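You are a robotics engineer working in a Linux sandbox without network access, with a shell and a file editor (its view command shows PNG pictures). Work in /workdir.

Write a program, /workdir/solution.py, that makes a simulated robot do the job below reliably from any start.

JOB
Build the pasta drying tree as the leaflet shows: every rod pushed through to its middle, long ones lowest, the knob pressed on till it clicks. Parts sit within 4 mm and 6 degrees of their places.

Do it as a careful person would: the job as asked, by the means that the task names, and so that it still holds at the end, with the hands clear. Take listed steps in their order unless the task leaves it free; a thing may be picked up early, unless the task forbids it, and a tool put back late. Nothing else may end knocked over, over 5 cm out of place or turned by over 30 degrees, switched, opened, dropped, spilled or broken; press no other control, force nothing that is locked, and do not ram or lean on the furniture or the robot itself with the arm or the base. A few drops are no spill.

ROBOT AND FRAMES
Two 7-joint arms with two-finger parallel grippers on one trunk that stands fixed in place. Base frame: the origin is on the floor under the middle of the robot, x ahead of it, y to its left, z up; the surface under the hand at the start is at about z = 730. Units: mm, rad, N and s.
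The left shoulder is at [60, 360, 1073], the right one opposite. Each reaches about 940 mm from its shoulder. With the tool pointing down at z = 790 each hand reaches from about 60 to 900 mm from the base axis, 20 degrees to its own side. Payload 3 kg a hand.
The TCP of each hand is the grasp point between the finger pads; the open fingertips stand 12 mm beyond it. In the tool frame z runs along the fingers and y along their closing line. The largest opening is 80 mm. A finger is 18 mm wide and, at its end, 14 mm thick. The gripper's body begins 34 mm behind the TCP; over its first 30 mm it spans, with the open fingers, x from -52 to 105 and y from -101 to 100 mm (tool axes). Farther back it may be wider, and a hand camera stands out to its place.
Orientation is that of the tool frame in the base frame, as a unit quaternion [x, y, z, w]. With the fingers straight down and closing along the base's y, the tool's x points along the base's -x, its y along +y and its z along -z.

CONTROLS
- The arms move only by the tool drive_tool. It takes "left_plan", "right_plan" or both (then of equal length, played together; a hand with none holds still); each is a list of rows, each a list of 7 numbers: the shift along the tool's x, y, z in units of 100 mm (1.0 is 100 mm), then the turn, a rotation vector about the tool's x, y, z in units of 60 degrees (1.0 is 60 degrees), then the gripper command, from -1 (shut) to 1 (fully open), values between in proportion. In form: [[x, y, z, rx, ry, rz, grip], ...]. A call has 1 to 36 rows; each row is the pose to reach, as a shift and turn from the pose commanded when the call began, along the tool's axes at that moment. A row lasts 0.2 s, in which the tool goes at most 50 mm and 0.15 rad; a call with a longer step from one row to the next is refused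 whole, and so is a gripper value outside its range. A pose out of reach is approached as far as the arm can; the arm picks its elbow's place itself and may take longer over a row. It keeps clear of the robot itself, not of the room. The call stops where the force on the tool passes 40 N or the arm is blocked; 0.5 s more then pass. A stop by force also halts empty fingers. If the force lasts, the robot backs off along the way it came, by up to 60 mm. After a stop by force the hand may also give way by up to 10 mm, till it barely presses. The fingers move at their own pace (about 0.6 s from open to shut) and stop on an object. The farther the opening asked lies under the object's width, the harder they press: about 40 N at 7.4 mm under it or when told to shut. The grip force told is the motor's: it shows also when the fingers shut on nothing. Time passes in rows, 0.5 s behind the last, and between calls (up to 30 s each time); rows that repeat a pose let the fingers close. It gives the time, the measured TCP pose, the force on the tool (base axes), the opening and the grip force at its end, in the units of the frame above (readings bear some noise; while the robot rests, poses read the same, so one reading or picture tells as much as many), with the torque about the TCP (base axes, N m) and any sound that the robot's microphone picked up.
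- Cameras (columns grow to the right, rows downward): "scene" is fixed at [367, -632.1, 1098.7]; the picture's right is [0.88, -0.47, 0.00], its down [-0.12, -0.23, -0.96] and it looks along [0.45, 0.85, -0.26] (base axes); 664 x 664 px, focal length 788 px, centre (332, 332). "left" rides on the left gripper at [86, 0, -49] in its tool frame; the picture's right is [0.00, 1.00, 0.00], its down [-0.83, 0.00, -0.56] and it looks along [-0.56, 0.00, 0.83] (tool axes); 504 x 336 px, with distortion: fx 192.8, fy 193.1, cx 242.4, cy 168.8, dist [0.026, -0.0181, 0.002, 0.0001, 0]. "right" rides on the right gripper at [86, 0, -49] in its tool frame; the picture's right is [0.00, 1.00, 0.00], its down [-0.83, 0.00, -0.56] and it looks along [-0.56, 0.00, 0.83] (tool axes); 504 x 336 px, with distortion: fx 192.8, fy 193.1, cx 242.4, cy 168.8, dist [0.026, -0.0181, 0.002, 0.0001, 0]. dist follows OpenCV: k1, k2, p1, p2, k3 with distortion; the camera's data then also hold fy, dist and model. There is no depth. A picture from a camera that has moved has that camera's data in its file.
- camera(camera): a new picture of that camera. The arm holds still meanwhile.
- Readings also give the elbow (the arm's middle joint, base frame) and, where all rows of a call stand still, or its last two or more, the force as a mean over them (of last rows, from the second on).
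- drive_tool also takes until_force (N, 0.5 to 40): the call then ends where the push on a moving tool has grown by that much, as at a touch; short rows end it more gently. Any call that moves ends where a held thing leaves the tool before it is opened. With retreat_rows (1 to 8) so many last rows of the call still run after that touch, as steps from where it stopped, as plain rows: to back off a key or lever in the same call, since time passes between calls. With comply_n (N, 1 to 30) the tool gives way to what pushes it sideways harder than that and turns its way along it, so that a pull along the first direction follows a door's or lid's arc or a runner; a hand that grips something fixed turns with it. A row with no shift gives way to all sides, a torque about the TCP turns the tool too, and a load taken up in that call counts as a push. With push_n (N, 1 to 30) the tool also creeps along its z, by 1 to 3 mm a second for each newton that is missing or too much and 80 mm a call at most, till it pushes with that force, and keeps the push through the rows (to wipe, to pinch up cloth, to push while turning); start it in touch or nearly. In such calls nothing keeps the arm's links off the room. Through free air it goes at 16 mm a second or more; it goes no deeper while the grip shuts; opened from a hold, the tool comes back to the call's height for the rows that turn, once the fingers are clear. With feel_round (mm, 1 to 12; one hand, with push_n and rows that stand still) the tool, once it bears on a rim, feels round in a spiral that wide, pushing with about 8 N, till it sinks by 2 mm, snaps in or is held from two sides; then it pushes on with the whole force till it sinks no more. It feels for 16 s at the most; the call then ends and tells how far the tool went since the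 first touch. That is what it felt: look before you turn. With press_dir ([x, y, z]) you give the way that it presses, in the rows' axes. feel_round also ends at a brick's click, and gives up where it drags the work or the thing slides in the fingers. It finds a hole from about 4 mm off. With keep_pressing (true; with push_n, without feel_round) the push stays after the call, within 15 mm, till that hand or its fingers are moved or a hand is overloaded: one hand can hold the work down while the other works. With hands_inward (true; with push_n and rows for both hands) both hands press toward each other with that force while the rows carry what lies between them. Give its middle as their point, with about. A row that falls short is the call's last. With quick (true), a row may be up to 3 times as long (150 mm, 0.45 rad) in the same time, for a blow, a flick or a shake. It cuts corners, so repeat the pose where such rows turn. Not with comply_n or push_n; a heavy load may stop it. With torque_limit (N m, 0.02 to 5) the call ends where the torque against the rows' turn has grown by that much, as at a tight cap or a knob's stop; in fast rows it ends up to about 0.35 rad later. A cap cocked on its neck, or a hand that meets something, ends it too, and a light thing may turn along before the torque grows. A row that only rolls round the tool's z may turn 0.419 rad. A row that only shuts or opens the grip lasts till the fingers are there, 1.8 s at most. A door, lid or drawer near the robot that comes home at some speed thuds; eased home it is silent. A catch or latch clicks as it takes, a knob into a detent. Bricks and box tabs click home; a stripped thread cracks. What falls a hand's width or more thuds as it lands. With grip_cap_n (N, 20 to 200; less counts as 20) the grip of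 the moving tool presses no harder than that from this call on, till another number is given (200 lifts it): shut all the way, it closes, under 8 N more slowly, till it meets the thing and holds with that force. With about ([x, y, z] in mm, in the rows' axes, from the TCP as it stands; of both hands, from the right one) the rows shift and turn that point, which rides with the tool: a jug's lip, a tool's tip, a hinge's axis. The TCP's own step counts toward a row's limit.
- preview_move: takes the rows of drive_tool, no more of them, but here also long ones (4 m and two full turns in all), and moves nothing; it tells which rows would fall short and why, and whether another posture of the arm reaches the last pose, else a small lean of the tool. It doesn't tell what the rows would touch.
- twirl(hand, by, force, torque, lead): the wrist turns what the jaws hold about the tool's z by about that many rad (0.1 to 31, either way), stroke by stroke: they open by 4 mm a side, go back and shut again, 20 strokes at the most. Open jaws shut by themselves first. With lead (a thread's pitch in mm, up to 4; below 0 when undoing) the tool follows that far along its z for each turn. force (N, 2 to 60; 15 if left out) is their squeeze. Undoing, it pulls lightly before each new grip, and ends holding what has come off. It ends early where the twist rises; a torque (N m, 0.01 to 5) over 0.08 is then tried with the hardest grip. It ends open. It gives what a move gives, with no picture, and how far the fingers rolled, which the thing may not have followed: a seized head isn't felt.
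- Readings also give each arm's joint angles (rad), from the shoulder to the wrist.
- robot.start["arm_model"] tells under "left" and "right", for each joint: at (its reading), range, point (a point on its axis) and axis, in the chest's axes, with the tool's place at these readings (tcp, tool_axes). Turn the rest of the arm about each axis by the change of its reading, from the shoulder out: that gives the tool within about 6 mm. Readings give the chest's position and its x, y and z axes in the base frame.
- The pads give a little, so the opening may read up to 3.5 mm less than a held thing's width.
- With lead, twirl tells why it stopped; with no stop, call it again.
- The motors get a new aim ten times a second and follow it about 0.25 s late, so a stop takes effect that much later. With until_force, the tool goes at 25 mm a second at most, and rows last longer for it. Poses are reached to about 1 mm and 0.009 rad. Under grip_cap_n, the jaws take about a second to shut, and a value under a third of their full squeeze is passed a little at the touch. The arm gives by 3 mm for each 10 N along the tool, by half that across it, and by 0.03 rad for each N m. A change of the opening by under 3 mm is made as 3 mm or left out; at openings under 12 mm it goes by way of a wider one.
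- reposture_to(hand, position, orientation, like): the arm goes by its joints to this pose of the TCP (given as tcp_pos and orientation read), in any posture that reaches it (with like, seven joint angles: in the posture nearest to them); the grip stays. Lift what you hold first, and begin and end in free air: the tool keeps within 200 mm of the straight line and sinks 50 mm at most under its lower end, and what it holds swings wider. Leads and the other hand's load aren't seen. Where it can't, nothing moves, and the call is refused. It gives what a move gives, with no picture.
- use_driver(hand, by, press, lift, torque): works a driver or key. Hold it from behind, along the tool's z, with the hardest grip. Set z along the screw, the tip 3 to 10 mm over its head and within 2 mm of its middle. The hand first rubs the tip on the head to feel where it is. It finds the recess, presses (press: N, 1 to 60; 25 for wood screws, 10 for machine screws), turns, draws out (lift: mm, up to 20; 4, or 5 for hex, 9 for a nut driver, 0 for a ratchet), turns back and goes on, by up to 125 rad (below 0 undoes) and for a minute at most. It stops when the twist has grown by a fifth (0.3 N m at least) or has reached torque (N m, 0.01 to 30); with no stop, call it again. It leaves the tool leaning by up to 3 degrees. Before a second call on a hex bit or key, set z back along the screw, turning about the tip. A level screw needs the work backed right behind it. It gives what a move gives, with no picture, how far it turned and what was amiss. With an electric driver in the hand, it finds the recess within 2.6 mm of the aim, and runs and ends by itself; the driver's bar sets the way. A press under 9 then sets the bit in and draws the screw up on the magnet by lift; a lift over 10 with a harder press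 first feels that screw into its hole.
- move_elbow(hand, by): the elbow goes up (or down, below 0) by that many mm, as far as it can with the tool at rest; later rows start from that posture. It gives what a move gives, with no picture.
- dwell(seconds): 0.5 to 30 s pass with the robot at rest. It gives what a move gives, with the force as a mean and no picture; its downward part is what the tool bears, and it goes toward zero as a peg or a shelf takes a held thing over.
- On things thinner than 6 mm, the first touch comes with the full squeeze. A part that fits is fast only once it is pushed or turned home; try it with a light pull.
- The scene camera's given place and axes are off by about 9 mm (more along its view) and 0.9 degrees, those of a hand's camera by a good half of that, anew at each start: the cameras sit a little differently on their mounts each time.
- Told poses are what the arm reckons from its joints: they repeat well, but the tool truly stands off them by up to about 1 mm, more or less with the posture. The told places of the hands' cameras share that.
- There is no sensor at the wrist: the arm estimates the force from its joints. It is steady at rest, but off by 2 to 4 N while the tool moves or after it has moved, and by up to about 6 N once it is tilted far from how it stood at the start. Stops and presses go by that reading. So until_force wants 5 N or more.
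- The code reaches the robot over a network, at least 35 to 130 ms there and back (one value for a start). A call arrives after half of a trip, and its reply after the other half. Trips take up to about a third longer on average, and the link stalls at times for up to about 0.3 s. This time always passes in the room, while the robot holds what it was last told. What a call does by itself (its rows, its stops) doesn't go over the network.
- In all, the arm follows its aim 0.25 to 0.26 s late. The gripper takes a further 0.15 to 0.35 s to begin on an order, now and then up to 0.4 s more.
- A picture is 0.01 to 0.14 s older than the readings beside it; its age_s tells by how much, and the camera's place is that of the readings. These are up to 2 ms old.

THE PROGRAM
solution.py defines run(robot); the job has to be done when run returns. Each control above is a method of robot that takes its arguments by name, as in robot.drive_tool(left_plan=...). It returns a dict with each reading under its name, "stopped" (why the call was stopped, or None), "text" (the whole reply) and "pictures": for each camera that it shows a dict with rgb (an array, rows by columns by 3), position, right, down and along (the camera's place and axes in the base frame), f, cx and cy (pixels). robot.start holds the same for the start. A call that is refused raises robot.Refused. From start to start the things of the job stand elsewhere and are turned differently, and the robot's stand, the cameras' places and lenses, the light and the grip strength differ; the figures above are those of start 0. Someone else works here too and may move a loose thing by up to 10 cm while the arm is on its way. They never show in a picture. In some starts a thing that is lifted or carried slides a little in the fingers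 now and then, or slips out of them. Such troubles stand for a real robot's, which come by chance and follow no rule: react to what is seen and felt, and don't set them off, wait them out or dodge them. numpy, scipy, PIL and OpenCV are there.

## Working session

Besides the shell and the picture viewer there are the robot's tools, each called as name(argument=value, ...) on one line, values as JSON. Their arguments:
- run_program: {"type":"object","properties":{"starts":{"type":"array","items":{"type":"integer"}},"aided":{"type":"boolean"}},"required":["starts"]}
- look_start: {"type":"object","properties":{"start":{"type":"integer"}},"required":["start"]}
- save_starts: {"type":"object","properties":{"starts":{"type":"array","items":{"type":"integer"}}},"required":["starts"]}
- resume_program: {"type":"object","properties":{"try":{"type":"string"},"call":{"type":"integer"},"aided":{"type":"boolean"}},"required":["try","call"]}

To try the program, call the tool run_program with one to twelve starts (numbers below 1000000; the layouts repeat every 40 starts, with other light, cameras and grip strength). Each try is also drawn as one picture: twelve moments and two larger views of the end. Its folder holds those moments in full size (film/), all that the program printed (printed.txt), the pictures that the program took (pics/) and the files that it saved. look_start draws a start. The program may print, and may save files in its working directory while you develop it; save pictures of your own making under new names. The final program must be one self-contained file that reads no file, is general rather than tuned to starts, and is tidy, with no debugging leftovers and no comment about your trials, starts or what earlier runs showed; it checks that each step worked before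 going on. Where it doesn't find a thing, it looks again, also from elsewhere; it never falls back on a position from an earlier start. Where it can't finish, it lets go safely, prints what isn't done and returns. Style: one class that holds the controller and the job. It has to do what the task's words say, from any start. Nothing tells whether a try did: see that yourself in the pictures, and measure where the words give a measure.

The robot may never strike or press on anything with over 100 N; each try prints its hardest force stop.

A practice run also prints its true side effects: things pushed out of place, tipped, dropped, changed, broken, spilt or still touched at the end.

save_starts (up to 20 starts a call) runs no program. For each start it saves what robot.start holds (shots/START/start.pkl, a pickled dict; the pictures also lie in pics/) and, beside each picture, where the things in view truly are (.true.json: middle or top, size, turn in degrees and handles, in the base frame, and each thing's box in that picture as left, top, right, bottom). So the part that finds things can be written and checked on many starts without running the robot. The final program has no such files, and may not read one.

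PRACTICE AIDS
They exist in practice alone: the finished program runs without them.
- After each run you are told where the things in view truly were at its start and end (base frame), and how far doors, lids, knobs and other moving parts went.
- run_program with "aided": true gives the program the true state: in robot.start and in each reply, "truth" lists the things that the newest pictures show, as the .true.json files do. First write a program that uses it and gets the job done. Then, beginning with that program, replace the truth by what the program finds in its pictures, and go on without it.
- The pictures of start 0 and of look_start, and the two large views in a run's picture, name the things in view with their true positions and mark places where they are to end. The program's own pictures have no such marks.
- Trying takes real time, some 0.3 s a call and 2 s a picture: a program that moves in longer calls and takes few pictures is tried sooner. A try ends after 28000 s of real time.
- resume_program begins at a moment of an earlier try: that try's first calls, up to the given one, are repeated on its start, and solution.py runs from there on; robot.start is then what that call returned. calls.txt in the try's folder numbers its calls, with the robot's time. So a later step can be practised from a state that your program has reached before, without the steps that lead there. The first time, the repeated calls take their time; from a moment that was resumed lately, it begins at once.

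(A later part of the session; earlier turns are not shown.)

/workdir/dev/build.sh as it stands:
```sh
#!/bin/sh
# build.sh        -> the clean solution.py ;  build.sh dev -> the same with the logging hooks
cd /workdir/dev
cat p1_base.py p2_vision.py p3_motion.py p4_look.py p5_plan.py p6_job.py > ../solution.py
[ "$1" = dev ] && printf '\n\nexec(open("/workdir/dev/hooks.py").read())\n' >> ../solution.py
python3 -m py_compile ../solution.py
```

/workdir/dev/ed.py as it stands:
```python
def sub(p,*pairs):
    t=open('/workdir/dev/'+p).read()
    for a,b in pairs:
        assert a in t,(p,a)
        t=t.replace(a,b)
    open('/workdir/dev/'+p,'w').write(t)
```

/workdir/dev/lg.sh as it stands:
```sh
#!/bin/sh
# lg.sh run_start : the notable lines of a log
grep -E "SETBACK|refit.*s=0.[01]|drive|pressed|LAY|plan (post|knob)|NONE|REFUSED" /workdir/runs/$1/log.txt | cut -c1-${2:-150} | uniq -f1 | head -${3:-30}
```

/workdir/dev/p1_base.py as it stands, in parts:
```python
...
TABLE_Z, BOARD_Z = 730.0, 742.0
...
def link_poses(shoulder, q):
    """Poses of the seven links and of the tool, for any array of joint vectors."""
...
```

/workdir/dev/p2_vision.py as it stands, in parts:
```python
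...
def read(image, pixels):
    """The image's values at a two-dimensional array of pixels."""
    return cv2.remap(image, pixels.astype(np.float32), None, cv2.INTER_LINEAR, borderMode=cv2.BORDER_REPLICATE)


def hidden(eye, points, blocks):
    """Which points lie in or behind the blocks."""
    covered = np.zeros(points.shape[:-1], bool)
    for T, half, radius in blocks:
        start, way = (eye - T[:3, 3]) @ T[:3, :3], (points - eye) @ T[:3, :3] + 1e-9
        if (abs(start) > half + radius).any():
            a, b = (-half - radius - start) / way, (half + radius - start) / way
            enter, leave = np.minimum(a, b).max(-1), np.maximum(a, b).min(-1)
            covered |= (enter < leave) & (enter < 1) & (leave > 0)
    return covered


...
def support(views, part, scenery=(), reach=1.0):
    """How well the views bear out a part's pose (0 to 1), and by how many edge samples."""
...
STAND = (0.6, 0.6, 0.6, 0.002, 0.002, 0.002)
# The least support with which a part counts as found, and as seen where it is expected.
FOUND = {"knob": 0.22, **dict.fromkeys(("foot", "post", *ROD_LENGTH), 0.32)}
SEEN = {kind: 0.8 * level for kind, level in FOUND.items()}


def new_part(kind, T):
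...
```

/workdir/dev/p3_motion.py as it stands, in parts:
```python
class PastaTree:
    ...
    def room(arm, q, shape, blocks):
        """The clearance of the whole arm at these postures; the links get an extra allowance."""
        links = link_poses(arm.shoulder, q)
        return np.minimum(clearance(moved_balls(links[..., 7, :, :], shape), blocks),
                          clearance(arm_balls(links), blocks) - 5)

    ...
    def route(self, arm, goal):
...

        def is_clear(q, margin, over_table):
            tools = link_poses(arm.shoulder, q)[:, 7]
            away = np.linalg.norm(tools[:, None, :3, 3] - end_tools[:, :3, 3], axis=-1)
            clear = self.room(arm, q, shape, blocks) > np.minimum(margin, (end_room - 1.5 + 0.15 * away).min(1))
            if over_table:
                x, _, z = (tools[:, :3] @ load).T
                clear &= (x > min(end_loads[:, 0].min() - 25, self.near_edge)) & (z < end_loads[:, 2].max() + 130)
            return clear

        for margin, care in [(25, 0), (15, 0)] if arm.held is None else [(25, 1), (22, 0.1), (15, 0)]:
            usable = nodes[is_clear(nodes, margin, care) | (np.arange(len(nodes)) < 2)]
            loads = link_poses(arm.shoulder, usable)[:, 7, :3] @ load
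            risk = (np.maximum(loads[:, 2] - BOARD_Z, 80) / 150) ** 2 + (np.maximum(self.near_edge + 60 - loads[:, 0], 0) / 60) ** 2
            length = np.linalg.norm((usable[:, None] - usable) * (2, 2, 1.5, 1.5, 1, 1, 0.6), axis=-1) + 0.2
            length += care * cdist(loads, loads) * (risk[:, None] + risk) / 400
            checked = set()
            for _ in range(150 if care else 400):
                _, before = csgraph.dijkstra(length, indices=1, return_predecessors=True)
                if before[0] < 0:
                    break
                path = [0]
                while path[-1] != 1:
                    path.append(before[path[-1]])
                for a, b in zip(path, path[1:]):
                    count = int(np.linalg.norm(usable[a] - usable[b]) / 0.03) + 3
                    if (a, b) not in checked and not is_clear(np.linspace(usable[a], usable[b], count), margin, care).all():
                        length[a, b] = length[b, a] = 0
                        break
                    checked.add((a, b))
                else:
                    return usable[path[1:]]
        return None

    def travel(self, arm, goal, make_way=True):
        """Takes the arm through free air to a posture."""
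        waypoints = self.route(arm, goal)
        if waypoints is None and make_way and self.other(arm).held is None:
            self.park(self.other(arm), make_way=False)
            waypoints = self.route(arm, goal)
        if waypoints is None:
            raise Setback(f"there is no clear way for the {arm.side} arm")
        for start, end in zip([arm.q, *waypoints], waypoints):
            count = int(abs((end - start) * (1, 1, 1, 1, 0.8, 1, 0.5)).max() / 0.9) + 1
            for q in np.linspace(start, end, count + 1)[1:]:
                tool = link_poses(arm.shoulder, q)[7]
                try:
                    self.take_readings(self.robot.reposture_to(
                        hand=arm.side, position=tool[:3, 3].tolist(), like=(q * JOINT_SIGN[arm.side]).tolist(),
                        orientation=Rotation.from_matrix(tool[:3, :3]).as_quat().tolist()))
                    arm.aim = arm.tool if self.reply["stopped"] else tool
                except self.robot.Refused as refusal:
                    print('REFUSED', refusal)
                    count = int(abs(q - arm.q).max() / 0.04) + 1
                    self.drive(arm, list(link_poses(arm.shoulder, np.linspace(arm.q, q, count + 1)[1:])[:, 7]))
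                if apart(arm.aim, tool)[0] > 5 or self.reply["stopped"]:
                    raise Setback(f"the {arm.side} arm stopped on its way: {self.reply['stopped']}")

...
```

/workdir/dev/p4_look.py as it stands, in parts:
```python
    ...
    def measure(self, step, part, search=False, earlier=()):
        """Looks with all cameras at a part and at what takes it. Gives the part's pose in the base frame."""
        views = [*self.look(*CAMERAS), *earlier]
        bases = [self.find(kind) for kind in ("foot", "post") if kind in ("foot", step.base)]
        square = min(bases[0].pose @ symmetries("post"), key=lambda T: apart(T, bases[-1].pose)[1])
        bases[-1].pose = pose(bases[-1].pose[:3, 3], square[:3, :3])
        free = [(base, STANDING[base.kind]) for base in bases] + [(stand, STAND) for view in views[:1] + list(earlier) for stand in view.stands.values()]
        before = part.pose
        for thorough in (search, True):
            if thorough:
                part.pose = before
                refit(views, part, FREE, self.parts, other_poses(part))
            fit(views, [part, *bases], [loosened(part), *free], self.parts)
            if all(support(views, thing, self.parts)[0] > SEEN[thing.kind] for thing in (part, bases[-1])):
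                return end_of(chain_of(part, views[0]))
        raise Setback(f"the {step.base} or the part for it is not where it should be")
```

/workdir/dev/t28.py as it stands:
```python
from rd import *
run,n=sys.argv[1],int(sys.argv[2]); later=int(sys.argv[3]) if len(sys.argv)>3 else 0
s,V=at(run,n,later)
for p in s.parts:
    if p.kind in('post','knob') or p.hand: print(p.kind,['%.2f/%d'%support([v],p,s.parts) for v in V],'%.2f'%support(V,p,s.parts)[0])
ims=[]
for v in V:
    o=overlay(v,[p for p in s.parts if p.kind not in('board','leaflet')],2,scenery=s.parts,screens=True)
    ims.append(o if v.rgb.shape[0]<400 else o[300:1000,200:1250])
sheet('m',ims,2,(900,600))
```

```bash
cd /workdir/dev && cat > /tmp/e.py <<'EOF'
from ed import sub
s=open('p3_motion.py').read()
a=s.index("        def is_clear(q, margin, over_table):"); b=s.index("    def travel(self")
s=s[:a]+'''        def is_clear(q, margin, over_table):
            tools = link_poses(arm.shoulder, q)[:, 7]
            away = np.linalg.norm(tools[:, None, :3, 3] - end_tools[:, :3, 3], axis=-1)
            clear = self.room(arm, q, shape, blocks) > np.minimum(margin, (end_room - 1.5 + 0.15 * away).min(1))
            if over_table:
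                x, _, z = (tools[:, :3] @ load).T
                clear &= (x > min(end_loads[:, 0].min() - 25, self.near_edge)) & (z < end_loads[:, 2].max() + 130)
            return clear

        for margin, care in [(25, 0), (15, 0)] if arm.held is None else [(25, 1), (22, 0.1), (15, 0)]:
            usable = nodes[is_clear(nodes, margin, care) | (np.arange(len(nodes)) < 2)]
            loads = link_poses(arm.shoulder, usable)[:, 7, :3] @ load
            risk = (np.maximum(loads[:, 2] - BOARD_Z, 80) / 150) ** 2 + (np.maximum(self.near_edge + 60 - loads[:, 0], 0) / 60) ** 2
            length = np.linalg.norm((usable[:, None] - usable) * (2, 2, 1.5, 1.5, 1, 1, 0.6), axis=-1) + 0.2
            length += care * cdist(loads, loads) * (risk[:, None] + risk) / 400

            @functools.cache
            def is_open(a, b):
                count = int(np.linalg.norm(usable[a] - usable[b]) / 0.03) + 3
                leg = np.linspace(usable[a], usable[b], count)
                return is_clear(leg[::5], margin, care).all() and is_clear(leg, margin, care).all()

            path = open_path(length, is_open, 80)
            if path is None and (short_legs := open_path(length ** 3, is_open, 200)):
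                along = np.isin(np.arange(len(usable)), short_legs)
                path = open_path(length * np.outer(along, along), is_open, 200) or short_legs
            if path:
                return usable[path[1:]]
        return None

'''+s[b:]
open('p3_motion.py','w').write(s)
open('p1_base.py','a').write('''

def open_path(length, is_open, tries):
    """The shortest path from node 0 to node 1 whose legs are all open, or None. Shut legs get the length 0."""
    for _ in range(tries):
        _, before = csgraph.dijkstra(length, indices=1, return_predecessors=True)
        if before[0] < 0:
            break
        path = [0]
        while path[-1] != 1:
            path.append(before[path[-1]])
        shut = [(a, b) for a, b in zip(path, path[1:]) if not is_open(a, b)]
        if not shut:
            return path
        for a, b in shut:
            length[a, b] = length[b, a] = 0
    return None
''')
sub('p2_vision.py',('''        if (abs(start) > half + radius).any():
            a, b = (-half - radius - start) / way, (half + radius - start) / way
            enter, leave = np.minimum(a, b).max(-1), np.maximum(a, b).min(-1)
            covered |= (enter < leave) & (enter < 1) & (leave > 0)
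''','''        grown = half + min(radius, max((abs(start) - half).max() - 1, 0))
        a, b = (-grown - start) / way, (grown - start) / way
        enter, leave = np.minimum(a, b).max(-1), np.maximum(a, b).min(-1)
        covered |= (enter < leave) & (enter < 1) & (leave > 0)
'''))
sub('p4_look.py',('''            if all(support(views, thing, self.parts)[0] > SEEN[thing.kind] for thing in (part, bases[-1])):
''','''            if support(views, part, self.parts)[0] > SEEN[part.kind] and support(views, bases[-1], self.parts)[0] > STILL_THERE:
'''))
sub('p2_vision.py',('''# The least support with which a part counts as found, and as seen where it is expected.
''','''# The least support with which a part counts as found, as seen where it is expected, and as still standing.
'''),('''SEEN = {kind: 0.8 * level for kind, level in FOUND.items()}
''','''SEEN = {kind: 0.8 * level for kind, level in FOUND.items()}
STILL_THERE = 0.19
'''))
EOF
PYTHONPATH=. python3 /tmp/e.py; python3 t29.py | sed -n '11,22p'; python3 t28.py 028_start57 60; cat t21.py
```

```text
room [55.96 15.56] [ 56.  42.  29.  18.   9.   1.  -5.  -7.  -7.  -2.  -5. -12. -25. -28. -38. -30. -23. -16.  -4.  16.]
3 0.5950961112976074
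5 0.7678372859954834
3 0.888746976852417
4 1.1477134227752686
5 1.0414118766784668
3 1.1614272594451904
4 1.1118874549865723
3 0.4151265621185303
4 1.2216849327087402
77
[[ 0.72  1.12 -1.29  1.69 -0.51  0.75 -1.3   0.14 28.64]
post ['0.39/91', '0.38/34', '0.00/0'] 0.42
yellow ['0.17/94', '0.56/86', '0.00/0'] 0.38
knob ['0.00/0', '0.26/36', '0.00/0'] 0.26
from rd import *
import re
for run in ('026_start40','025_start54'):
  for n in re.findall(r'took.*\n.*refit#(\d+) \w+ held',open(f'/workdir/runs/{run}/log.txt').read()):
    s,V=at(run,int(n),1); arm=[a for a in s.arms.values() if a.held]
    if not arm: continue
    arm=arm[0]; step=[st for st in STEPS if st.kind==arm.held.kind and not s.part_in(st)[0]][0]
    plan=s.plan_held(arm,s.seats_for(step,arm.held))
    if plan is None: continue
    s.other(arm).q=s.posture_for(s.other(arm),[frame((430,500*np.sign(s.other(arm).shoulder[1]),1110),-Z,-X)],[])[0]
    t=time.time(); W=s.route(arm,plan.q)
    print(n,step.kind,'%.1fs'%(time.time()-t),None if W is None else [apply(T@arm.held.pose,Z*{'post':99}.get(step.kind,0)).round().astype(int).tolist() for T in link_poses(arm.shoulder,np.r_[[arm.q],W])[:,7]])
```

```bash
cd /workdir/dev && L=../runs/028_start67/log.txt; awk '$1>300 && $1<370' $L | cut -c1-330; echo ...; awk '$1>465 && $1<670' $L | cut -c1-220
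```

```text
 301.9  refit#62 red  s=0.40 n=241 moved [ 0.3 -0.3 -0.3] [-0.1 -0.   0. ]
 304.7  refit#63 red  s=0.39 n=215 moved [0.1 0.1 0.2] [0.1 0.2 0. ]
 308.9  took w 9.0 err [-0.3  0.1  0.7]
 310.4  refit#64 red held s=0.37 n=146 moved [ 0.1 -0.2 -1.4] [0.  0.3 0. ]
 317.0 SETBACK the left arm stopped on its way: stopped (right hand): the held thing left the tool; the commanded pose is now the measured one ['do', 'enter', 'approach', 'park', 'travel']
 365.2  refit#71 red  s=0.10 n=470 moved [1.2 1.4 3.1] [0.1 1.9 0. ]
 365.2  refit#71 knob  s=0.13 n=135 moved [ 0.4 37.1 31.4] [109.2  -3.1 -11.9]
 365.2 SURVEY 15s [('foot', 722, 38, 772), ('leaflet', 992, -16, 730), ('post', 722, 38, 871), ('green', 721, 38, 874), ('green', 722, 38, 851), ('yellow', 722, 39, 895), ('yellow', 722, 38, 918), ('red', 703, -276, 759), ('red', 710, -157, 760), ('knob', 701, 198, 759)] [0.3, -0.5, 1.0, -0.9, 0.5, inf, inf, inf]
 365.2 DO a red rod into bore 5
 365.2 plan red right at81 tilt15 cam+1 lean-0 op28 c0.9 0s at [ 622.3 -271.5  762.2]
 365.2 plan red right at81 tilt15 cam+1 lean-0 op28 c0.7 0s at [ 629.  -152.   762.7]
...
 465.2  meas#91 out=0.1 tip [0.8 0.2] ang=0.27 s 0.40/76 0.37/45 0.61/51 0.41/149 0.51/69 0.51/82 base [722.5  38.7 962.4] F [-0.8 -0.8  1.3]
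 469.0  meas#92 out=-0.1 tip [-0.3 -0.7] ang=0.22 s 0.43/98 0.47/59 0.66/78 0.41/151 0.37/53 0.49/82 base [722.5  38.7 962.4] F 
 469.0 DO the knob onto the post
 469.0 plan knob left at25 tilt-9 cam+1 lean3 op53 c12.6 11s at [705.8 198.6 762.1]
 491.9  refit#93 knob  s=0.34 n=65 moved [0.2 0.3 1.7] [0.2 0.  0. ]
 494.8  refit#94 knob  s=0.41 n=69 moved [-0.3 -0.2 -0.4] [-0.4  0.  -0. ]
 499.3  took w 30.1 err [ 1.1  0.1 -0.9]
 500.9  route 14s [[682, 197, 816], [654, 246, 853], [708, 110, 1036], [723, 39, 1022]]
 525.6  watch 1s cam [ 533.4   38.4 1047. ] holder z [-0.1 -1.   0.2]
 534.9  watch 4s cam [ 682.4 -113.   992.4] holder z [-0.1 -1.   0.2]
 534.9  refit#96 knob held s=0.32 n=123 moved [ 0.8 -2.9  0.3] [-5.1 -0.2  0. ]
 534.9  meas#96 out=39.5 tip [-3.7 -1.4] ang=4.99 s 0.35/51 0.20/44 0.00/0 0.00/0 0.39/46 0.44/46 base [721.6  38.7 982.6] F [ 2.2 -3.3  0.1]
 537.4  meas#97 out=19.9 tip [-0.2 -0.2] ang=3.24 s 0.28/51 0.28/39 0.00/0 0.00/0 0.36/51 0.43/46 base [721.6  38.8 982.7] F [ 3.4 -2.9 -0.1]
 537.4 SETBACK the knob part has turned too far in the fingers ['do', 'enter', 'align']
 543.3 LAY DOWN
 543.3  route 1s [[722, 40, 1002], [684, 152, 997], [663, 217, 860], [652, 273, 824]]
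 553.3  drive left False stopped in row 8 (left hand): the force on the tool changed by as much as was asked; the c [] F [-1.1 -0.1  1.8] left 4.5 w 30.1 []
 602.1  refit#104 knob  s=0.42 n=158 moved [ 2.5 -2.9  1.7] [ 1.3 -5.5 -0.1]
 602.1 SURVEY 13s [('foot', 722, 39, 772), ('leaflet', 993, -16, 730), ('post', 722, 38, 872), ('green', 721, 38, 874), ('green', 722, 38, 852), ('yellow', 722, 39, 896), ('yellow', 721, 38, 918), ('red', 722, 38, 962), 
 602.1 DO the knob onto the post
 602.1 plan knob left at27 tilt10 cam+1 lean-0 op49 c2.2 1s at [622.8 271.3 762.3]
 616.7  refit#105 knob  s=0.43 n=89 moved [ 0.  -0.8 -0.5] [-0.   0.1 -0. ]
 619.7  refit#106 knob  s=0.37 n=89 moved [ 0.1 -0.2 -0.1] [0.2 0.1 0. ]
 624.6  took w 29.5 err [ 0.2 -1.3 -0.4]
 626.2  route 13s [[650, 269, 816], [798, 277, 1036], [722, 38, 1023]]
 649.7  watch 1s cam [ 527.1   37.6 1020.1] holder z [-0.1 -1.  -0.2]
 656.6  watch 1s cam [ 681.6 -113.6  993. ] holder z [-0.1 -1.  -0.2]
 656.6  refit#108 knob held s=0.35 n=120 moved [0.9 1.5 1.3] [ 2.6 -0.2 -0. ]
 656.6  meas#108 out=40.1 tip [ 0.2 -1.1] ang=1.57 s 0.22/44 0.25/46 0.00/0 0.02/4 0.35/35 0.57/72 base [721.   38.5 982.6] F [ 1.4 -3.1 -0.8]
 659.1  meas#109 out=17.9 tip [0.7 0.8] ang=1.59 s 0.22/43 0.27/42 0.19/9 0.14/18 0.39/39 0.54/69 base [720.9  38.8 982.6] F [ 0.6 -1.3 -0.7]
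 660.6  meas#110 out=18.6 tip [-0.1 -0.3] ang=0.69 s 0.24/42 0.28/42 0.18/8 0.08/19 0.39/39 0.55/72 base [720.8  38.6 982.7] F [ 0.8 -2.3 -0.8]
 662.4  meas#111 out=3.4 tip [-0.3  2.4] ang=4.89 s 0.30/37 0.32/38 0.37/16 0.23/18 0.31/29 0.51/59 base [721.2  41.  982.7] F [ 1.  -2.8  0.9]
 665.5  drive left True None ['heard: snap'] F [ 0.4 -2.2 15.2] left 5.8 w 29.5 []
```

```bash
cd /workdir/dev && ./build.sh dev
```

```text
(no output)
```

run_program(starts=[122,131,132,135,139,143,151,152,155], aided=true)

```text
start 122: the program ran to its end; ended at 658 s after 560 calls; force stops 0; side effects: none; picture: runs/029_start122/film.png
truly, at the start (base frame, mm): marble foot middle [789.0, 137.0, 757.0], turned -89.0 degrees; drying tree post middle [813.0, 480.0, 758.0], turned -97.0 degrees; long drying rod middle [795.0, -138.0, 759.0], turned 1.0 degrees; long drying rod middle [792.0, -18.0, 759.0], turned 1.0 degrees; medium drying rod middle [796.0, -218.0, 759.0], turned 1.0 degrees; medium drying rod middle [794.0, -98.0, 759.0], turned 1.0 degrees; short drying rod middle [793.0, -58.0, 759.0], turned 1.0 degrees; short drying rod middle [795.0, -178.0, 759.0], turned 1.0 degrees; top knob middle [750.0, 310.0, 757.0], turned -33.0 degrees; black work board middle [789.0, 127.0, 746.0], turned -89.0 degrees
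truly, at the end (base frame, mm): marble foot middle [789.0, 137.0, 757.0], turned -89.0 degrees; drying tree post middle [789.0, 138.0, 871.0], turned 91.0 degrees; long drying rod middle [790.0, 138.0, 873.0], turned 1.0 degrees; long drying rod middle [789.0, 137.0, 851.0], turned 92.0 degrees; medium drying rod middle [789.0, 137.0, 895.0], turned 91.0 degrees; medium drying rod middle [790.0, 137.0, 917.0], turned 1.0 degrees; short drying rod middle [789.0, 137.0, 939.0], turned 91.0 degrees; short drying rod middle [789.0, 138.0, 961.0], turned 1.0 degrees; top knob middle [789.0, 138.0, 1003.0], turned 75.0 degrees
Setback: the knob part has been moved; looking again.
Setback: the right arm stopped on its way: stopped (right hand): the held thing left the tool; the commanded pose is now the measured one; looking again.
The drying tree is built.

start 131: the program ran to its end; ended at 559 s after 504 calls; force stops 0; side effects: none; picture: runs/029_start131/film.png
truly, at the start (base frame, mm): marble foot middle [743.0, 145.0, 757.0], turned -90.0 degrees; drying tree post middle [870.0, 210.0, 758.0], turned -7.0 degrees; long drying rod middle [742.0, -130.0, 759.0], turned 0.0 degrees; long drying rod middle [742.0, -10.0, 759.0], turned 0.0 degrees; medium drying rod middle [742.0, -210.0, 759.0], turned 0.0 degrees; medium drying rod middle [742.0, -90.0, 759.0], turned 0.0 degrees; short drying rod middle [742.0, -50.0, 759.0], turned 0.0 degrees; short drying rod middle [742.0, -170.0, 759.0], turned 0.0 degrees; top knob middle [730.0, 469.0, 757.0], turned 99.0 degrees; black work board middle [743.0, 135.0, 746.0], turned -90.0 degrees
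truly, at the end (base frame, mm): marble foot middle [743.0, 145.0, 757.0], turned -90.0 degrees; drying tree post middle [743.0, 145.0, 871.0], turned 90.0 degrees; long drying rod middle [743.0, 145.0, 851.0], turned 90.0 degrees; long drying rod middle [743.0, 146.0, 873.0], turned 0.0 degrees; medium drying rod middle [742.0, 146.0, 895.0], turned 90.0 degrees; medium drying rod middle [742.0, 146.0, 917.0], turned 0.0 degrees; short drying rod middle [742.0, 146.0, 939.0], turned 90.0 degrees; short drying rod middle [742.0, 146.0, 961.0], turned 0.0 degrees; top knob middle [743.0, 145.0, 1003.0], turned 99.0 degrees
The drying tree is built.

start 132: the program ran to its end; ended at 547 s after 462 calls; force stops 0; side effects: none; picture: runs/029_start132/film.png
truly, at the start (base frame, mm): marble foot middle [760.0, 5.0, 757.0], turned -91.0 degrees; drying tree post middle [884.0, 103.0, 758.0], turned -176.0 degrees; long drying rod middle [757.0, -270.0, 759.0], turned -1.0 degrees; long drying rod middle [758.0, -150.0, 759.0], turned -1.0 degrees; medium drying rod middle [756.0, -350.0, 759.0], turned -1.0 degrees; medium drying rod middle [757.0, -230.0, 759.0], turned -1.0 degrees; short drying rod middle [758.0, -190.0, 759.0], turned -1.0 degrees; short drying rod middle [757.0, -310.0, 759.0], turned -1.0 degrees; top knob middle [697.0, 298.0, 757.0], turned -30.0 degrees; black work board middle [760.0, -5.0, 746.0], turned -91.0 degrees
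truly, at the end (base frame, mm): marble foot middle [760.0, 5.0, 757.0], turned -91.0 degrees; drying tree post middle [760.0, 5.0, 871.0], turned 89.0 degrees; long drying rod middle [760.0, 5.0, 873.0], turned 0.0 degrees; long drying rod middle [760.0, 5.0, 851.0], turned 90.0 degrees; medium drying rod middle [760.0, 5.0, 895.0], turned 89.0 degrees; medium drying rod middle [760.0, 5.0, 917.0], turned -1.0 degrees; short drying rod middle [759.0, 5.0, 961.0], turned -1.0 degrees; short drying rod middle [760.0, 5.0, 939.0], turned 90.0 degrees; top knob middle [760.0, 5.0, 1003.0], turned 78.0 degrees
The drying tree is built.

start 135: the program ran to its end; ended at 535 s after 479 calls; force stops 0; side effects: none; picture: runs/029_start135/film.png
truly, at the start (base frame, mm): marble foot middle [792.0, 103.0, 757.0], turned -92.0 degrees; drying tree post middle [903.0, 353.0, 758.0], turned -12.0 degrees; long drying rod middle [781.0, -172.0, 759.0], turned -2.0 degrees; long drying rod middle [786.0, -52.0, 759.0], turned -2.0 degrees; medium drying rod middle [778.0, -252.0, 759.0], turned -2.0 degrees; medium drying rod middle [783.0, -132.0, 759.0], turned -2.0 degrees; short drying rod middle [784.0, -92.0, 759.0], turned -2.0 degrees; short drying rod middle [780.0, -212.0, 759.0], turned -2.0 degrees; top knob middle [756.0, 459.0, 757.0], turned -113.0 degrees
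truly, at the end (base frame, mm): marble foot middle [792.0, 103.0, 757.0], turned -92.0 degrees; drying tree post middle [792.0, 103.0, 871.0], turned 88.0 degrees; long drying rod middle [791.0, 102.0, 851.0], turned 88.0 degrees; long drying rod middle [792.0, 103.0, 873.0], turned -2.0 degrees; medium drying rod middle [791.0, 104.0, 895.0], turned 88.0 degrees; medium drying rod middle [792.0, 103.0, 917.0], turned -2.0 degrees; short drying rod middle [791.0, 102.0, 939.0], turned 88.0 degrees; short drying rod middle [791.0, 103.0, 961.0], turned -2.0 degrees; top knob middle [792.0, 103.0, 1003.0], turned 71.0 degrees
The drying tree is built.

start 139: the program ran to its end; ended at 522 s after 512 calls; force stops 0; side effects: none; picture: runs/029_start139/film.png
truly, at the start (base frame, mm): marble foot middle [778.0, 125.0, 757.0], turned -91.0 degrees; drying tree post middle [909.0, 247.0, 758.0], turned 176.0 degrees; long drying rod middle [773.0, -150.0, 759.0], turned -1.0 degrees; long drying rod middle [775.0, -30.0, 759.0], turned -1.0 degrees; medium drying rod middle [772.0, -230.0, 759.0], turned -1.0 degrees; medium drying rod middle [774.0, -110.0, 759.0], turned -1.0 degrees; short drying rod middle [774.0, -70.0, 759.0], turned -1.0 degrees; short drying rod middle [772.0, -190.0, 759.0], turned -1.0 degrees; top knob middle [701.0, 455.0, 757.0], turned -176.0 degrees; black work board middle [777.0, 115.0, 746.0], turned -91.0 degrees
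truly, at the end (base frame, mm): marble foot middle [778.0, 124.0, 757.0], turned -91.0 degrees; drying tree post middle [778.0, 125.0, 871.0], turned 89.0 degrees; long drying rod middle [778.0, 125.0, 873.0], turned -1.0 degrees; long drying rod middle [777.0, 125.0, 851.0], turned 89.0 degrees; medium drying rod middle [777.0, 125.0, 895.0], turned 89.0 degrees; medium drying rod middle [777.0, 125.0, 917.0], turned -1.0 degrees; short drying rod middle [778.0, 125.0, 961.0], turned -1.0 degrees; short drying rod middle [777.0, 126.0, 939.0], turned 89.0 degrees; top knob middle [778.0, 125.0, 1003.0], turned 67.0 degrees
The drying tree is built.

start 143: the program ran to its end; ended at 488 s after 449 calls; force stops 0; side effects: none; picture: runs/029_start143/film.png
truly, at the start (base frame, mm): marble foot middle [742.0, 39.0, 757.0], turned -94.0 degrees; drying tree post middle [867.0, 162.0, 758.0], turned -13.0 degrees; long drying rod middle [721.0, -235.0, 759.0], turned -4.0 degrees; long drying rod middle [730.0, -116.0, 759.0], turned -4.0 degrees; medium drying rod middle [715.0, -315.0, 759.0], turned -4.0 degrees; medium drying rod middle [724.0, -195.0, 759.0], turned -4.0 degrees; short drying rod middle [727.0, -156.0, 759.0], turned -4.0 degrees; short drying rod middle [718.0, -275.0, 759.0], turned -4.0 degrees; top knob middle [759.0, 291.0, 757.0], turned -47.0 degrees; black work board middle [741.0, 29.0, 746.0], turned -94.0 degrees
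truly, at the end (base frame, mm): marble foot middle [742.0, 39.0, 757.0], turned -94.0 degrees; drying tree post middle [742.0, 39.0, 871.0], turned 85.0 degrees; long drying rod middle [742.0, 39.0, 873.0], turned -5.0 degrees; long drying rod middle [741.0, 39.0, 851.0], turned 86.0 degrees; medium drying rod middle [741.0, 39.0, 895.0], turned 86.0 degrees; medium drying rod middle [742.0, 38.0, 917.0], turned -4.0 degrees; short drying rod middle [741.0, 39.0, 939.0], turned 85.0 degrees; short drying rod middle [743.0, 39.0, 961.0], turned -5.0 degrees; top knob middle [742.0, 39.0, 1003.0], turned 111.0 degrees
The drying tree is built.

start 151: the program ran to its end; ended at 611 s after 533 calls; force stops 0; side effects: none; picture: runs/029_start151/film.png
truly, at the start (base frame, mm): marble foot middle [743.0, 68.0, 757.0], turned -93.0 degrees; drying tree post middle [852.0, 96.0, 758.0], turned 7.0 degrees; long drying rod middle [727.0, -206.0, 759.0], turned -3.0 degrees; long drying rod middle [734.0, -87.0, 759.0], turned -3.0 degrees; medium drying rod middle [722.0, -286.0, 759.0], turned -3.0 degrees; medium drying rod middle [729.0, -166.0, 759.0], turned -3.0 degrees; short drying rod middle [732.0, -127.0, 759.0], turned -3.0 degrees; short drying rod middle [725.0, -246.0, 759.0], turned -3.0 degrees; top knob middle [677.0, 357.0, 757.0], turned 60.0 degrees; black work board middle [742.0, 58.0, 746.0], turned -93.0 degrees
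truly, at the end (base frame, mm): marble foot middle [743.0, 68.0, 757.0], turned -93.0 degrees; drying tree post middle [743.0, 68.0, 871.0], turned 87.0 degrees; long drying rod middle [743.0, 68.0, 873.0], turned -3.0 degrees; long drying rod middle [743.0, 69.0, 851.0], turned 86.0 degrees; medium drying rod middle [743.0, 69.0, 895.0], turned 87.0 degrees; medium drying rod middle [743.0, 69.0, 917.0], turned -3.0 degrees; short drying rod middle [743.0, 68.0, 961.0], turned -3.0 degrees; short drying rod middle [743.0, 68.0, 939.0], turned 87.0 degrees; top knob middle [743.0, 68.0, 1003.0], turned 98.0 degrees
Setback: the post part has been moved; looking again.
The drying tree is built.

start 152: the program ran to its end; ended at 556 s after 518 calls; force stops 0; side effects: none; picture: runs/029_start152/film.png
truly, at the start (base frame, mm): marble foot middle [749.0, 59.0, 757.0], turned -91.0 degrees; drying tree post middle [807.0, 323.0, 758.0], turned -139.0 degrees; long drying rod middle [746.0, -216.0, 759.0], turned -1.0 degrees; long drying rod middle [747.0, -96.0, 759.0], turned -1.0 degrees; medium drying rod middle [745.0, -296.0, 759.0], turned -1.0 degrees; medium drying rod middle [746.0, -176.0, 759.0], turned -1.0 degrees; short drying rod middle [747.0, -136.0, 759.0], turned -1.0 degrees; short drying rod middle [746.0, -256.0, 759.0], turned -1.0 degrees; top knob middle [674.0, 215.0, 757.0], turned -79.0 degrees; black work board middle [749.0, 49.0, 746.0], turned -91.0 degrees
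truly, at the end (base frame, mm): marble foot middle [749.0, 59.0, 757.0], turned -91.0 degrees; drying tree post middle [749.0, 59.0, 871.0], turned 89.0 degrees; long drying rod middle [748.0, 59.0, 873.0], turned -1.0 degrees; long drying rod middle [748.0, 58.0, 851.0], turned 90.0 degrees; medium drying rod middle [748.0, 59.0, 895.0], turned 90.0 degrees; medium drying rod middle [748.0, 58.0, 917.0], turned 0.0 degrees; short drying rod middle [748.0, 58.0, 961.0], turned -1.0 degrees; short drying rod middle [748.0, 59.0, 939.0], turned 90.0 degrees; top knob middle [749.0, 59.0, 1003.0], turned 93.0 degrees
The drying tree is built.

start 155: the program ran to its end; ended at 782 s after 611 calls; force stops 0; side effects: none; picture: runs/029_start155/film.png
truly, at the start (base frame, mm): marble foot middle [755.0, 225.0, 757.0], turned -91.0 degrees; drying tree post middle [875.0, 390.0, 758.0], turned 26.0 degrees; long drying rod middle [751.0, -50.0, 759.0], turned -1.0 degrees; long drying rod middle [753.0, 70.0, 759.0], turned -1.0 degrees; medium drying rod middle [750.0, -130.0, 759.0], turned -1.0 degrees; medium drying rod middle [751.0, -10.0, 759.0], turned -1.0 degrees; short drying rod middle [752.0, 30.0, 759.0], turned -1.0 degrees; short drying rod middle [750.0, -90.0, 759.0], turned -1.0 degrees; top knob middle [747.0, 567.0, 757.0], turned -169.0 degrees; black work board middle [754.0, 215.0, 746.0], turned -91.0 degrees
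truly, at the end (base frame, mm): marble foot middle [755.0, 225.0, 757.0], turned -91.0 degrees; drying tree post middle [755.0, 225.0, 871.0], turned -91.0 degrees; long drying rod middle [755.0, 224.0, 851.0], turned 89.0 degrees; long drying rod middle [754.0, 225.0, 873.0], turned -1.0 degrees; medium drying rod middle [755.0, 225.0, 895.0], turned 89.0 degrees; medium drying rod middle [755.0, 225.0, 917.0], turned -1.0 degrees; short drying rod middle [754.0, 225.0, 961.0], turned 0.0 degrees; short drying rod middle [755.0, 224.0, 939.0], turned 89.0 degrees; top knob middle [755.0, 225.0, 1003.0], turned 73.0 degrees
Setback: the left arm stopped on its way: stopped (left hand): the held thing left the tool; the commanded pose is now the measured one; looking again.
Setback: the right camera can't get a view; looking again.
Setback: the right camera can't get a view; looking again.
The drying tree is built.
```

```bash
cd /workdir/dev; for s in 122 151 155; do echo == $s; ./lg.sh 029_start$s 170 40; done; grep -h REFUSED ../runs/029*/printed.txt | head
```

```text
== 122
  32.4 plan knob left at25 tilt-10 cam+1 lean0 op41 c9.6 9s at [753.7 307.1 760.9]
  32.4 plan knob left at26 tilt-0 cam-1 lean-0 op41 c5.4 2s at [754.3 306.7 760.9]
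  69.8  refit#9 knob  s=0.01 n=101 moved [ 0.  -0.7  0.1] [-0.2 -0.   0. ]
  69.8 SETBACK the knob part has been moved ['free_knob', 'move_over', 'take']
 121.1  refit#16 knob  s=0.02 n=210 moved [ 0.2  0.1 -2.3] [-1.   0.2 -0. ]
 121.1 plan knob left at27 tilt10 cam+1 lean0 op49 c2.9 1s at [697.7 380.2 761.3]
 121.1 plan post left at132 tilt15 cam+1 lean-0 op50 c2.1 1s at [779.2 484.9 765. ]
 356.6 SETBACK the right arm stopped on its way: stopped (right hand): the held thing left the tool; the commanded pose is now the measured one ['do', 'enter', 'approach'
 405.6  refit#74 yellow  s=0.08 n=490 moved [2.4 0.8 1.3] [-0.3  4.8 -0. ]
 549.4 plan knob left at27 tilt10 cam+1 lean0 op49 c2.9 1s at [695.1 377.2 761.3]
 594.9  drive left True None ['heard: snap'] F [-1.9  0.8 18.4] left 9.2 w 29.0 []
== 151
  34.2 plan knob left at27 tilt10 cam+1 lean-0 op49 c3.1 2s at [681.6 363.2 760.8]
  34.2 plan post left at125 tilt-15 cam+1 lean-14 op39 c12.5 8s at [854.4  69.7 777.4]
  74.7 SETBACK the post part has been moved ['do', 'fetch', 'take']
 120.2 plan knob left at27 tilt10 cam+1 lean-1 op49 c2.9 1s at [685.  361.6 761.2]
 120.2 plan post left at84 tilt-0 cam+1 lean-9 op39 c6.5 2s at [847.5 181.8 772.1]
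 176.9  drive left False stopped in row 1 (left hand): the force on the tool changed by as much as was asked; the c [] F [-3.9  3.2  0.9] left 10.7 w 31.9 []
 211.7  drive left False stopped in row 3 (left hand): the force on the tool changed by as much as was asked; the c [] F [-2.7  4.3  3.5] left 3.1 w 31.7 []
 497.1 plan knob left at27 tilt10 cam+1 lean-1 op49 c2.9 1s at [685.  361.6 761.2]
 550.7  drive left True None ['heard: snap'] F [-6.8  4.7 19.8] left 8.7 w 29.3 []
== 155
  27.9 plan knob left at27 tilt10 cam+1 lean0 op49 c3.1 2s at [739.2 565.5 760.6]
  27.9 plan post left at104 tilt-15 cam+1 lean-1 op50 c7.5 4s at [876.8 385.9 765.1]
  85.1 SETBACK the left arm stopped on its way: stopped (left hand): the held thing left the tool; the commanded pose is now the measured one ['do', 'enter', 'approach', 
 134.0  refit#17 post  s=0.10 n=975 moved [-0.4 -5.  -0.1] [-1.8 -0.6 -2. ]
 134.0 plan knob left at27 tilt10 cam+1 lean0 op49 c3.1 2s at [739.7 561.6 760.7]
 134.0 plan post left at158 tilt30 cam+1 lean-9 op50 c2.6 0s at [844.2 378.1 778.2]
 224.8 SETBACK the right camera can't get a view ['do', 'enter', 'watch', 'take_viewpoint']
 233.4 LAY DOWN
 288.2 plan knob left at27 tilt10 cam+1 lean0 op49 c3.0 1s at [739.1 561.2 760.7]
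 326.5 SETBACK the right camera can't get a view ['do', 'enter', 'watch', 'take_viewpoint']
 334.8 LAY DOWN
 387.7 plan knob left at27 tilt10 cam+1 lean0 op49 c3.1 1s at [738.9 561.  760.5]
 721.4  drive left True None ['heard: snap'] F [ 0.8  2.  20.4] left 9.4 w 29.4 []
```

```bash
cd /workdir/dev && L=../runs/029_start155/log.txt; awk '$1>60 && $1<420' $L | cut -c1-250; echo; L=../runs/029_start151/log.txt; awk '$1>30 && $1<225' $L | cut -c1-250
```

```text
  65.8  refit#8 post  s=0.51 n=388 moved [ 0.2  0.3 -0.9] [0.  0.1 0.2]
  68.5  refit#9 post  s=0.54 n=335 moved [ 0.  -0.  -0.1] [0.  0.  0.1]
  73.1  took w 31.9 err [-1.3  0.6  0.1]
  74.8  refit#10 post held s=0.49 n=248 moved [0.6 0.2 0.4] [ 0.   0.1 -0. ]
  74.8  route 1s [[831, 479, 814], [832, 549, 933], [755, 225, 824]]
  85.1 SETBACK the left arm stopped on its way: stopped (left hand): the held thing left the tool; the commanded pose is now the measured one ['do', 'enter', 'approach', 'travel']
 134.0  refit#17 post  s=0.10 n=975 moved [-0.4 -5.  -0.1] [-1.8 -0.6 -2. ]
 134.0  refit#17 knob  s=0.43 n=159 moved [ 0.5 -4.   0.2] [-0.1 -1.   0. ]
 134.0 SURVEY 19s [('foot', 754, 225, 772), ('leaflet', 1039, 191, 730), ('post', 884, 336, 763), ('green', 752, -51, 760), ('green', 753, 69, 759), ('yellow', 752, -11, 760), ('yellow', 751, -131, 760), ('red', 751, -91, 761), ('red', 752, 29, 759),
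 134.0 plan knob left at27 tilt10 cam+1 lean0 op49 c3.1 2s at [739.7 561.6 760.7]
 134.0 DO the post into the foot
 134.0 plan post left at158 tilt30 cam+1 lean-9 op50 c2.6 0s at [844.2 378.1 778.2]
 153.1  refit#18 post  s=0.49 n=404 moved [-0.   0.1 -0.4] [-0.3 -0.1 -0. ]
 155.7  refit#19 post  s=0.48 n=314 moved [-0.3 -0.1  0.5] [-0.1  0.  -0. ]
 159.8  took w 31.9 err [0.6 1.3 1.3]
 161.3  refit#20 post held s=0.48 n=179 moved [-0.1 -0.7 -0.5] [-0.2 -0.1 -0. ]
 161.3  route 1s [[952, 265, 803], [793, 225, 842], [754, 225, 824]]
 176.4  watch 1s cam [581.5 181.1 849.8] holder z [-0.  -0.9 -0.5]
 176.4  refit#21 post held s=0.53 n=220 moved [ 0.6 -3.2  1.7] [-0.8 -0.  -0. ]
 176.4  meas#21 out=52.0 tip [ 0.9 -1. ] ang=0.34 s 0.54/62 0.55/93 0.53/65 0.73/42 0.53/209 0.54/139 base [754.8 224.8 772. ] F [ 2.   0.8 -2.8]
 181.0  meas#22 out=29.8 tip [-1.5 -0. ] ang=0.40 s 0.60/62 0.50/108 0.55/65 0.72/40 0.53/195 0.52/130 base [755.1 224.7 772.1] F [ 1.2  0.4 -2.7]
 182.2  meas#23 out=30.3 tip [-0.3 -1.2] ang=0.34 s 0.58/62 0.51/109 0.54/64 0.72/40 0.57/195 0.51/136 base [755.  224.6 772.2] F [ 0.6  0.5 -2.7]
 183.3  meas#24 out=30.0 tip [0.6 1.6] ang=0.43 s 0.60/62 0.50/109 0.57/64 0.72/39 0.56/197 0.52/132 base [755.  224.7 772.2] F [ 0.9  0.7 -2.7]
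 184.5  meas#25 out=29.8 tip [ 0.2 -0.2] ang=0.08 s 0.59/62 0.51/108 0.57/64 0.73/39 0.60/196 0.52/131 base [754.9 224.6 772.2] F [ 0.6  1.1 -2.6]
 186.1  meas#26 out=16.0 tip [-0.  -0.3] ang=0.12 s 0.60/62 0.51/102 0.54/51 0.71/39 0.60/183 0.52/126 base [755.  224.7 772.3] F [ 0.4  2.4 -1.8]
 187.9  meas#27 out=-0.5 tip [-0.3 -0.6] ang=0.16 s 0.60/62 0.45/99 0.50/38 0.70/37 0.53/175 0.50/119 base [755.  224.7 772.4] F [-0.8  2.4  4.7]
 191.8  meas#28 out=0.7 tip [-0.1 -0.6] ang=0.35 s 0.57/143 0.50/98 0.56/51 0.75/77 0.60/174 0.50/119 base [754.6 224.7 772.4] F 
 191.8 DO a green rod into bore 1
 191.8 plan green right at81 tilt15 cam+1 lean-0 op28 c1.6 0s at [670.9 -50.4 762.4]
 191.8 plan green left at81 tilt15 cam+1 lean-0 op28 c1.3 0s at [672.   70.2 762. ]
 204.9  refit#29 green  s=0.47 n=293 moved [0.3 1.4 0.3] [-0.1  0.1 -0. ]
 207.6  refit#30 green  s=0.48 n=272 moved [ 0.1  0.  -0. ] [0. 0. 0.]
 211.6  took w 9.0 err [-0.5  1.3  0.3]
 213.1  refit#31 green held s=0.45 n=215 moved [ 0.6  0.  -2. ] [-0.2  0.1 -0. ]
 213.1  route 1s [[755, 71, 816], [695, -53, 861], [687, -14, 890], [753, 51, 854]]
 224.8 SETBACK the right camera can't get a view ['do', 'enter', 'watch', 'take_viewpoint']
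 233.4 LAY DOWN
 233.4  route 1s [[753, 50, 854], [675, 6, 877], [724, -36, 871], [755, 71, 815]]
 288.2 SURVEY 14s [('foot', 754, 225, 772), ('leaflet', 1039, 191, 730), ('post', 754, 225, 871), ('green', 751, -51, 760), ('green', 753, 69, 760), ('yellow', 752, -11, 760), ('yellow', 751, -131, 760), ('red', 751, -91, 761), ('red', 752, 29, 760),
 288.2 plan knob left at27 tilt10 cam+1 lean0 op49 c3.0 1s at [739.1 561.2 760.7]
 288.2 DO a green rod into bore 1
 288.2 plan green right at81 tilt15 cam+1 lean-0 op28 c1.6 0s at [670.6 -50.7 762.3]
 288.2 plan green left at81 tilt15 cam+1 lean-0 op28 c1.5 1s at [672.7  70.  762.1]
 307.1  refit#39 green  s=0.51 n=272 moved [0.2 1.6 0.2] [-0.1  0.1 -0. ]
 309.7  refit#40 green  s=0.51 n=269 moved [ 0.1  0.2 -0.3] [0. 0. 0.]
 313.6  took w 9.0 err [0.4 2.1 0.2]
 315.2  refit#41 green held s=0.49 n=231 moved [-0.2  0.1 -0.9] [-0.1  0.3 -0. ]
 315.2  route 1s [[754, 71, 815], [630, -59, 873], [752, 51, 852]]
 326.5 SETBACK the right camera can't get a view ['do', 'enter', 'watch', 'take_viewpoint']
 334.8 LAY DOWN
 334.8  route 1s [[752, 51, 851], [666, -72, 871], [754, 71, 815]]
 387.7  refit#48 green  s=0.51 n=543 moved [ 2.7 -1.5  0.5] [ 0.3 -0.4 -0. ]
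 387.7 SURVEY 13s [('foot', 754, 225, 772), ('leaflet', 1039, 191, 730), ('post', 755, 225, 872), ('green', 752, -51, 760), ('green', 754, 70, 759), ('yellow', 752, -11, 760), ('yellow', 751, -131, 760), ('red', 751, -91, 760), ('red', 752, 29, 759),
 387.7 plan knob left at27 tilt10 cam+1 lean0 op49 c3.1 1s at [738.9 561.  760.5]
 387.7 DO a green rod into bore 1
 387.7 plan green right at81 tilt15 cam+1 lean-0 op28 c1.4 0s at [671.  -50.2 762.3]
 387.7 plan green right at97 tilt15 cam+1 lean-0 op28 c1.6 1s at [657.2  70.4 762. ]
 402.8  refit#49 green  s=0.53 n=188 moved [-0.1  0.  -0.3] [-0.2  0.1 -0. ]
 405.3  refit#50 green  s=0.56 n=189 moved [ 0.1  0.  -0.4] [0. 0. 0.]
 409.4  took w 9.0 err [0.6 0.  0.2]
 411.0  refit#51 green held s=0.47 n=190 moved [-0.6  0.2 -0.2] [0.2 0.2 0. ]
 411.0  route 0s [[752, -51, 813], [753, 51, 852]]

  34.2 SURVEY 32s [('foot', 744, 68, 772), ('leaflet', 961, 77, 730), ('post', 853, 96, 758), ('green', 734, -87, 760), ('green', 727, -207, 760), ('yellow', 730, -167, 760), ('yellow', 723, -287, 760), ('red', 725, -247, 759), ('red', 732, -127, 760
  34.2 plan knob left at27 tilt10 cam+1 lean-0 op49 c3.1 2s at [681.6 363.2 760.8]
  34.2 DO the post into the foot
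  34.2 plan post left at125 tilt-15 cam+1 lean-14 op39 c12.5 8s at [854.4  69.7 777.4]
  71.8  refit#8 post  s=0.44 n=480 moved [0.1 0.2 0.2] [-0.3 -0.  -0.1]
  74.7  refit#9 post  s=0.20 n=450 moved [ 0.5 -5.6 -1.9] [-0.6  0.3 -0.3]
  74.7 SETBACK the post part has been moved ['do', 'fetch', 'take']
 120.2  refit#16 post  s=0.23 n=1029 moved [1.6 0.5 0.9] [ 1.2 -1.8  0.3]
 120.2  refit#16 knob  s=0.39 n=181 moved [0.2 4.5 0.4] [1.6 0.6 0. ]
 120.2 SURVEY 19s [('foot', 744, 68, 772), ('leaflet', 961, 77, 730), ('post', 850, 167, 758), ('green', 735, -86, 760), ('green', 727, -206, 760), ('yellow', 730, -166, 760), ('yellow', 723, -286, 760), ('red', 725, -246, 761), ('red', 732, -126, 76
 120.2 plan knob left at27 tilt10 cam+1 lean-1 op49 c2.9 1s at [685.  361.6 761.2]
 120.2 DO the post into the foot
 120.2 plan post left at84 tilt-0 cam+1 lean-9 op39 c6.5 2s at [847.5 181.8 772.1]
 143.4  refit#17 post  s=0.45 n=485 moved [0.9 0.7 0.1] [-0.1 -0.2  0.6]
 146.5  refit#18 post  s=0.43 n=421 moved [-0.1  0.6  0.5] [0.2 0.1 0.6]
 150.6  took w 31.9 err [-0.3 -1.   3.3]
 152.2  refit#19 post held s=0.45 n=317 moved [-1.3  0.5 -0.3] [ 0.3 -0.1 -0. ]
 152.2  route 1s [[838, 266, 812], [765, 288, 885], [744, 68, 824]]
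 166.7  watch 1s cam [ 742.6 -164.1  874.8] holder z [ 1.  -0.1  0. ]
 166.7  refit#20 post held s=0.55 n=424 moved [0.2 0.2 0.1] [ 0.  -0.5 -0. ]
 166.7  meas#20 out=51.7 tip [ 1.3 -0.4] ang=0.61 s 0.67/124 0.50/81 0.55/214 0.00/0 0.46/193 0.55/246 base [743.1  67.7 772.1] F [-3.2  1.7 -0.5]
 170.9  meas#21 out=30.3 tip [-1.   0.1] ang=0.29 s 0.64/124 0.41/65 0.55/231 0.00/0 0.42/181 0.52/204 base [743.1  67.6 772.2] F [-3.1  3.6 -1.1]
 172.1  meas#22 out=30.0 tip [1.1 0.8] ang=0.37 s 0.64/124 0.47/92 0.55/233 0.00/0 0.43/181 0.51/202 base [743.   67.5 772.2] F [-3.2  2.5 -1.1]
 173.4  meas#23 out=30.2 tip [-0.  -0.5] ang=0.17 s 0.66/124 0.46/94 0.54/241 0.00/0 0.43/182 0.51/203 base [742.9  67.4 772.3] F [-4.3  4.3 -1.3]
 175.2  meas#24 out=20.5 tip [0.2 0.2] ang=0.17 s 0.63/122 0.44/85 0.56/225 0.00/0 0.42/177 0.51/186 base [743.1  67.3 772.3] F [-6.   5.1  8.7]
 176.9  drive left False stopped in row 1 (left hand): the force on the tool changed by as much as was asked; the c [] F [-3.9  3.2  0.9] left 10.7 w 31.9 []
 176.9  meas#25 out=20.4 tip [0.3 0. ] ang=0.23 s 0.63/122 0.43/85 0.58/225 0.00/0 0.42/177 0.51/185 base [743.1  67.4 772.4] F [-3.9  3.2  0.9]
 182.9  watch 1s cam [874.1 -65.4 948.9] holder z [ 1.  -0.1  0. ]
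 182.9  refit#27 post held s=0.52 n=581 moved [-1.4 -0.3  0.1] [-0.1  0.1 -0. ]
 182.9  meas#27 out=39.3 tip [-2.3  0.4] ang=0.79 s 0.65/123 0.47/164 0.53/219 0.00/0 0.50/222 0.51/225 base [743.2  67.5 772.3] F [-1.8  3.1  0.7]
 188.4  meas#28 out=29.9 tip [-0.4 -0.8] ang=0.20 s 0.62/123 0.48/177 0.53/237 0.00/0 0.52/217 0.51/204 base [743.3  67.5 772.3] F [-3.7  3.7  0.7]
 189.7  meas#29 out=29.5 tip [0.1 0.6] ang=0.33 s 0.63/123 0.48/177 0.53/230 0.00/0 0.52/217 0.51/203 base [743.2  67.5 772.3] F [-3.4  3.1 -1.5]
 191.4  meas#30 out=20.4 tip [0.4 0. ] ang=0.32 s 0.64/122 0.50/177 0.54/225 0.00/0 0.54/201 0.51/187 base [743.5  67.4 772.3] F [-5.4  2.6  8.4]
 192.9  meas#31 out=20.1 tip [ 0.4 -0.1] ang=0.55 s 0.63/122 0.49/177 0.53/227 0.00/0 0.52/202 0.51/186 base [743.5  67.3 772.3] F [-9.7  3.6 18.6]
 201.3  watch 1s cam [ 689.  -136.8  916.2] holder z [ 1. -0.  0.]
 201.3  refit#33 post held s=0.51 n=659 moved [-1.7 -0.4  0.4] [-0.   0.4 -0. ]
 201.3  meas#33 out=40.3 tip [0.7 0.9] ang=0.48 s 0.65/124 0.50/136 0.57/217 0.00/0 0.51/180 0.52/223 base [743.4  67.3 772.4] F [-1.3  3.5 -0.3]
 206.6  meas#34 out=29.6 tip [-0.  -0.2] ang=0.23 s 0.64/124 0.48/139 0.54/243 0.00/0 0.50/164 0.51/203 base [743.4  67.2 772.5] F [-3.8  3.3 -0.9]
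 208.3  meas#35 out=20.2 tip [0.2 0.1] ang=0.27 s 0.62/124 0.49/131 0.54/225 0.00/0 0.50/152 0.51/186 base [743.3  67.3 772.5] F [-6.3  4.8 10.1]
 209.7  meas#36 out=11.1 tip [0.2 0.2] ang=0.13 s 0.64/124 0.50/131 0.53/221 0.00/0 0.50/150 0.49/177 base [743.4  67.2 772.6] F [-3.2  4.3  4.8]
 211.7  drive left False stopped in row 3 (left hand): the force on the tool changed by as much as was asked; the c [] F [-2.7  4.3  3.5] left 3.1 w 31.7 []
 211.7  meas#37 out=0.3 tip [0.2 0.5] ang=0.15 s 0.62/124 0.51/124 0.52/207 0.37/7 0.47/130 0.46/155 base [743.4  67.  772.6] F [-2.7  4.3  3.5]
 215.3  meas#38 out=0.3 tip [ 0.  -0.2] ang=1.68 s 0.53/139 0.55/121 0.53/276 0.60/117 0.59/174 0.52/213 base [743.7  67.1 772.5] F 
 215.3 DO a green rod into bore 1
 215.3 plan green right at81 tilt15 cam+1 lean-0 op28 c1.1 0s at [654.  -81.7 762.6]
 215.3 plan green right at81 tilt15 cam+1 lean-0 op28 c1.4 0s at [ 646.9 -201.2  762.9]
```

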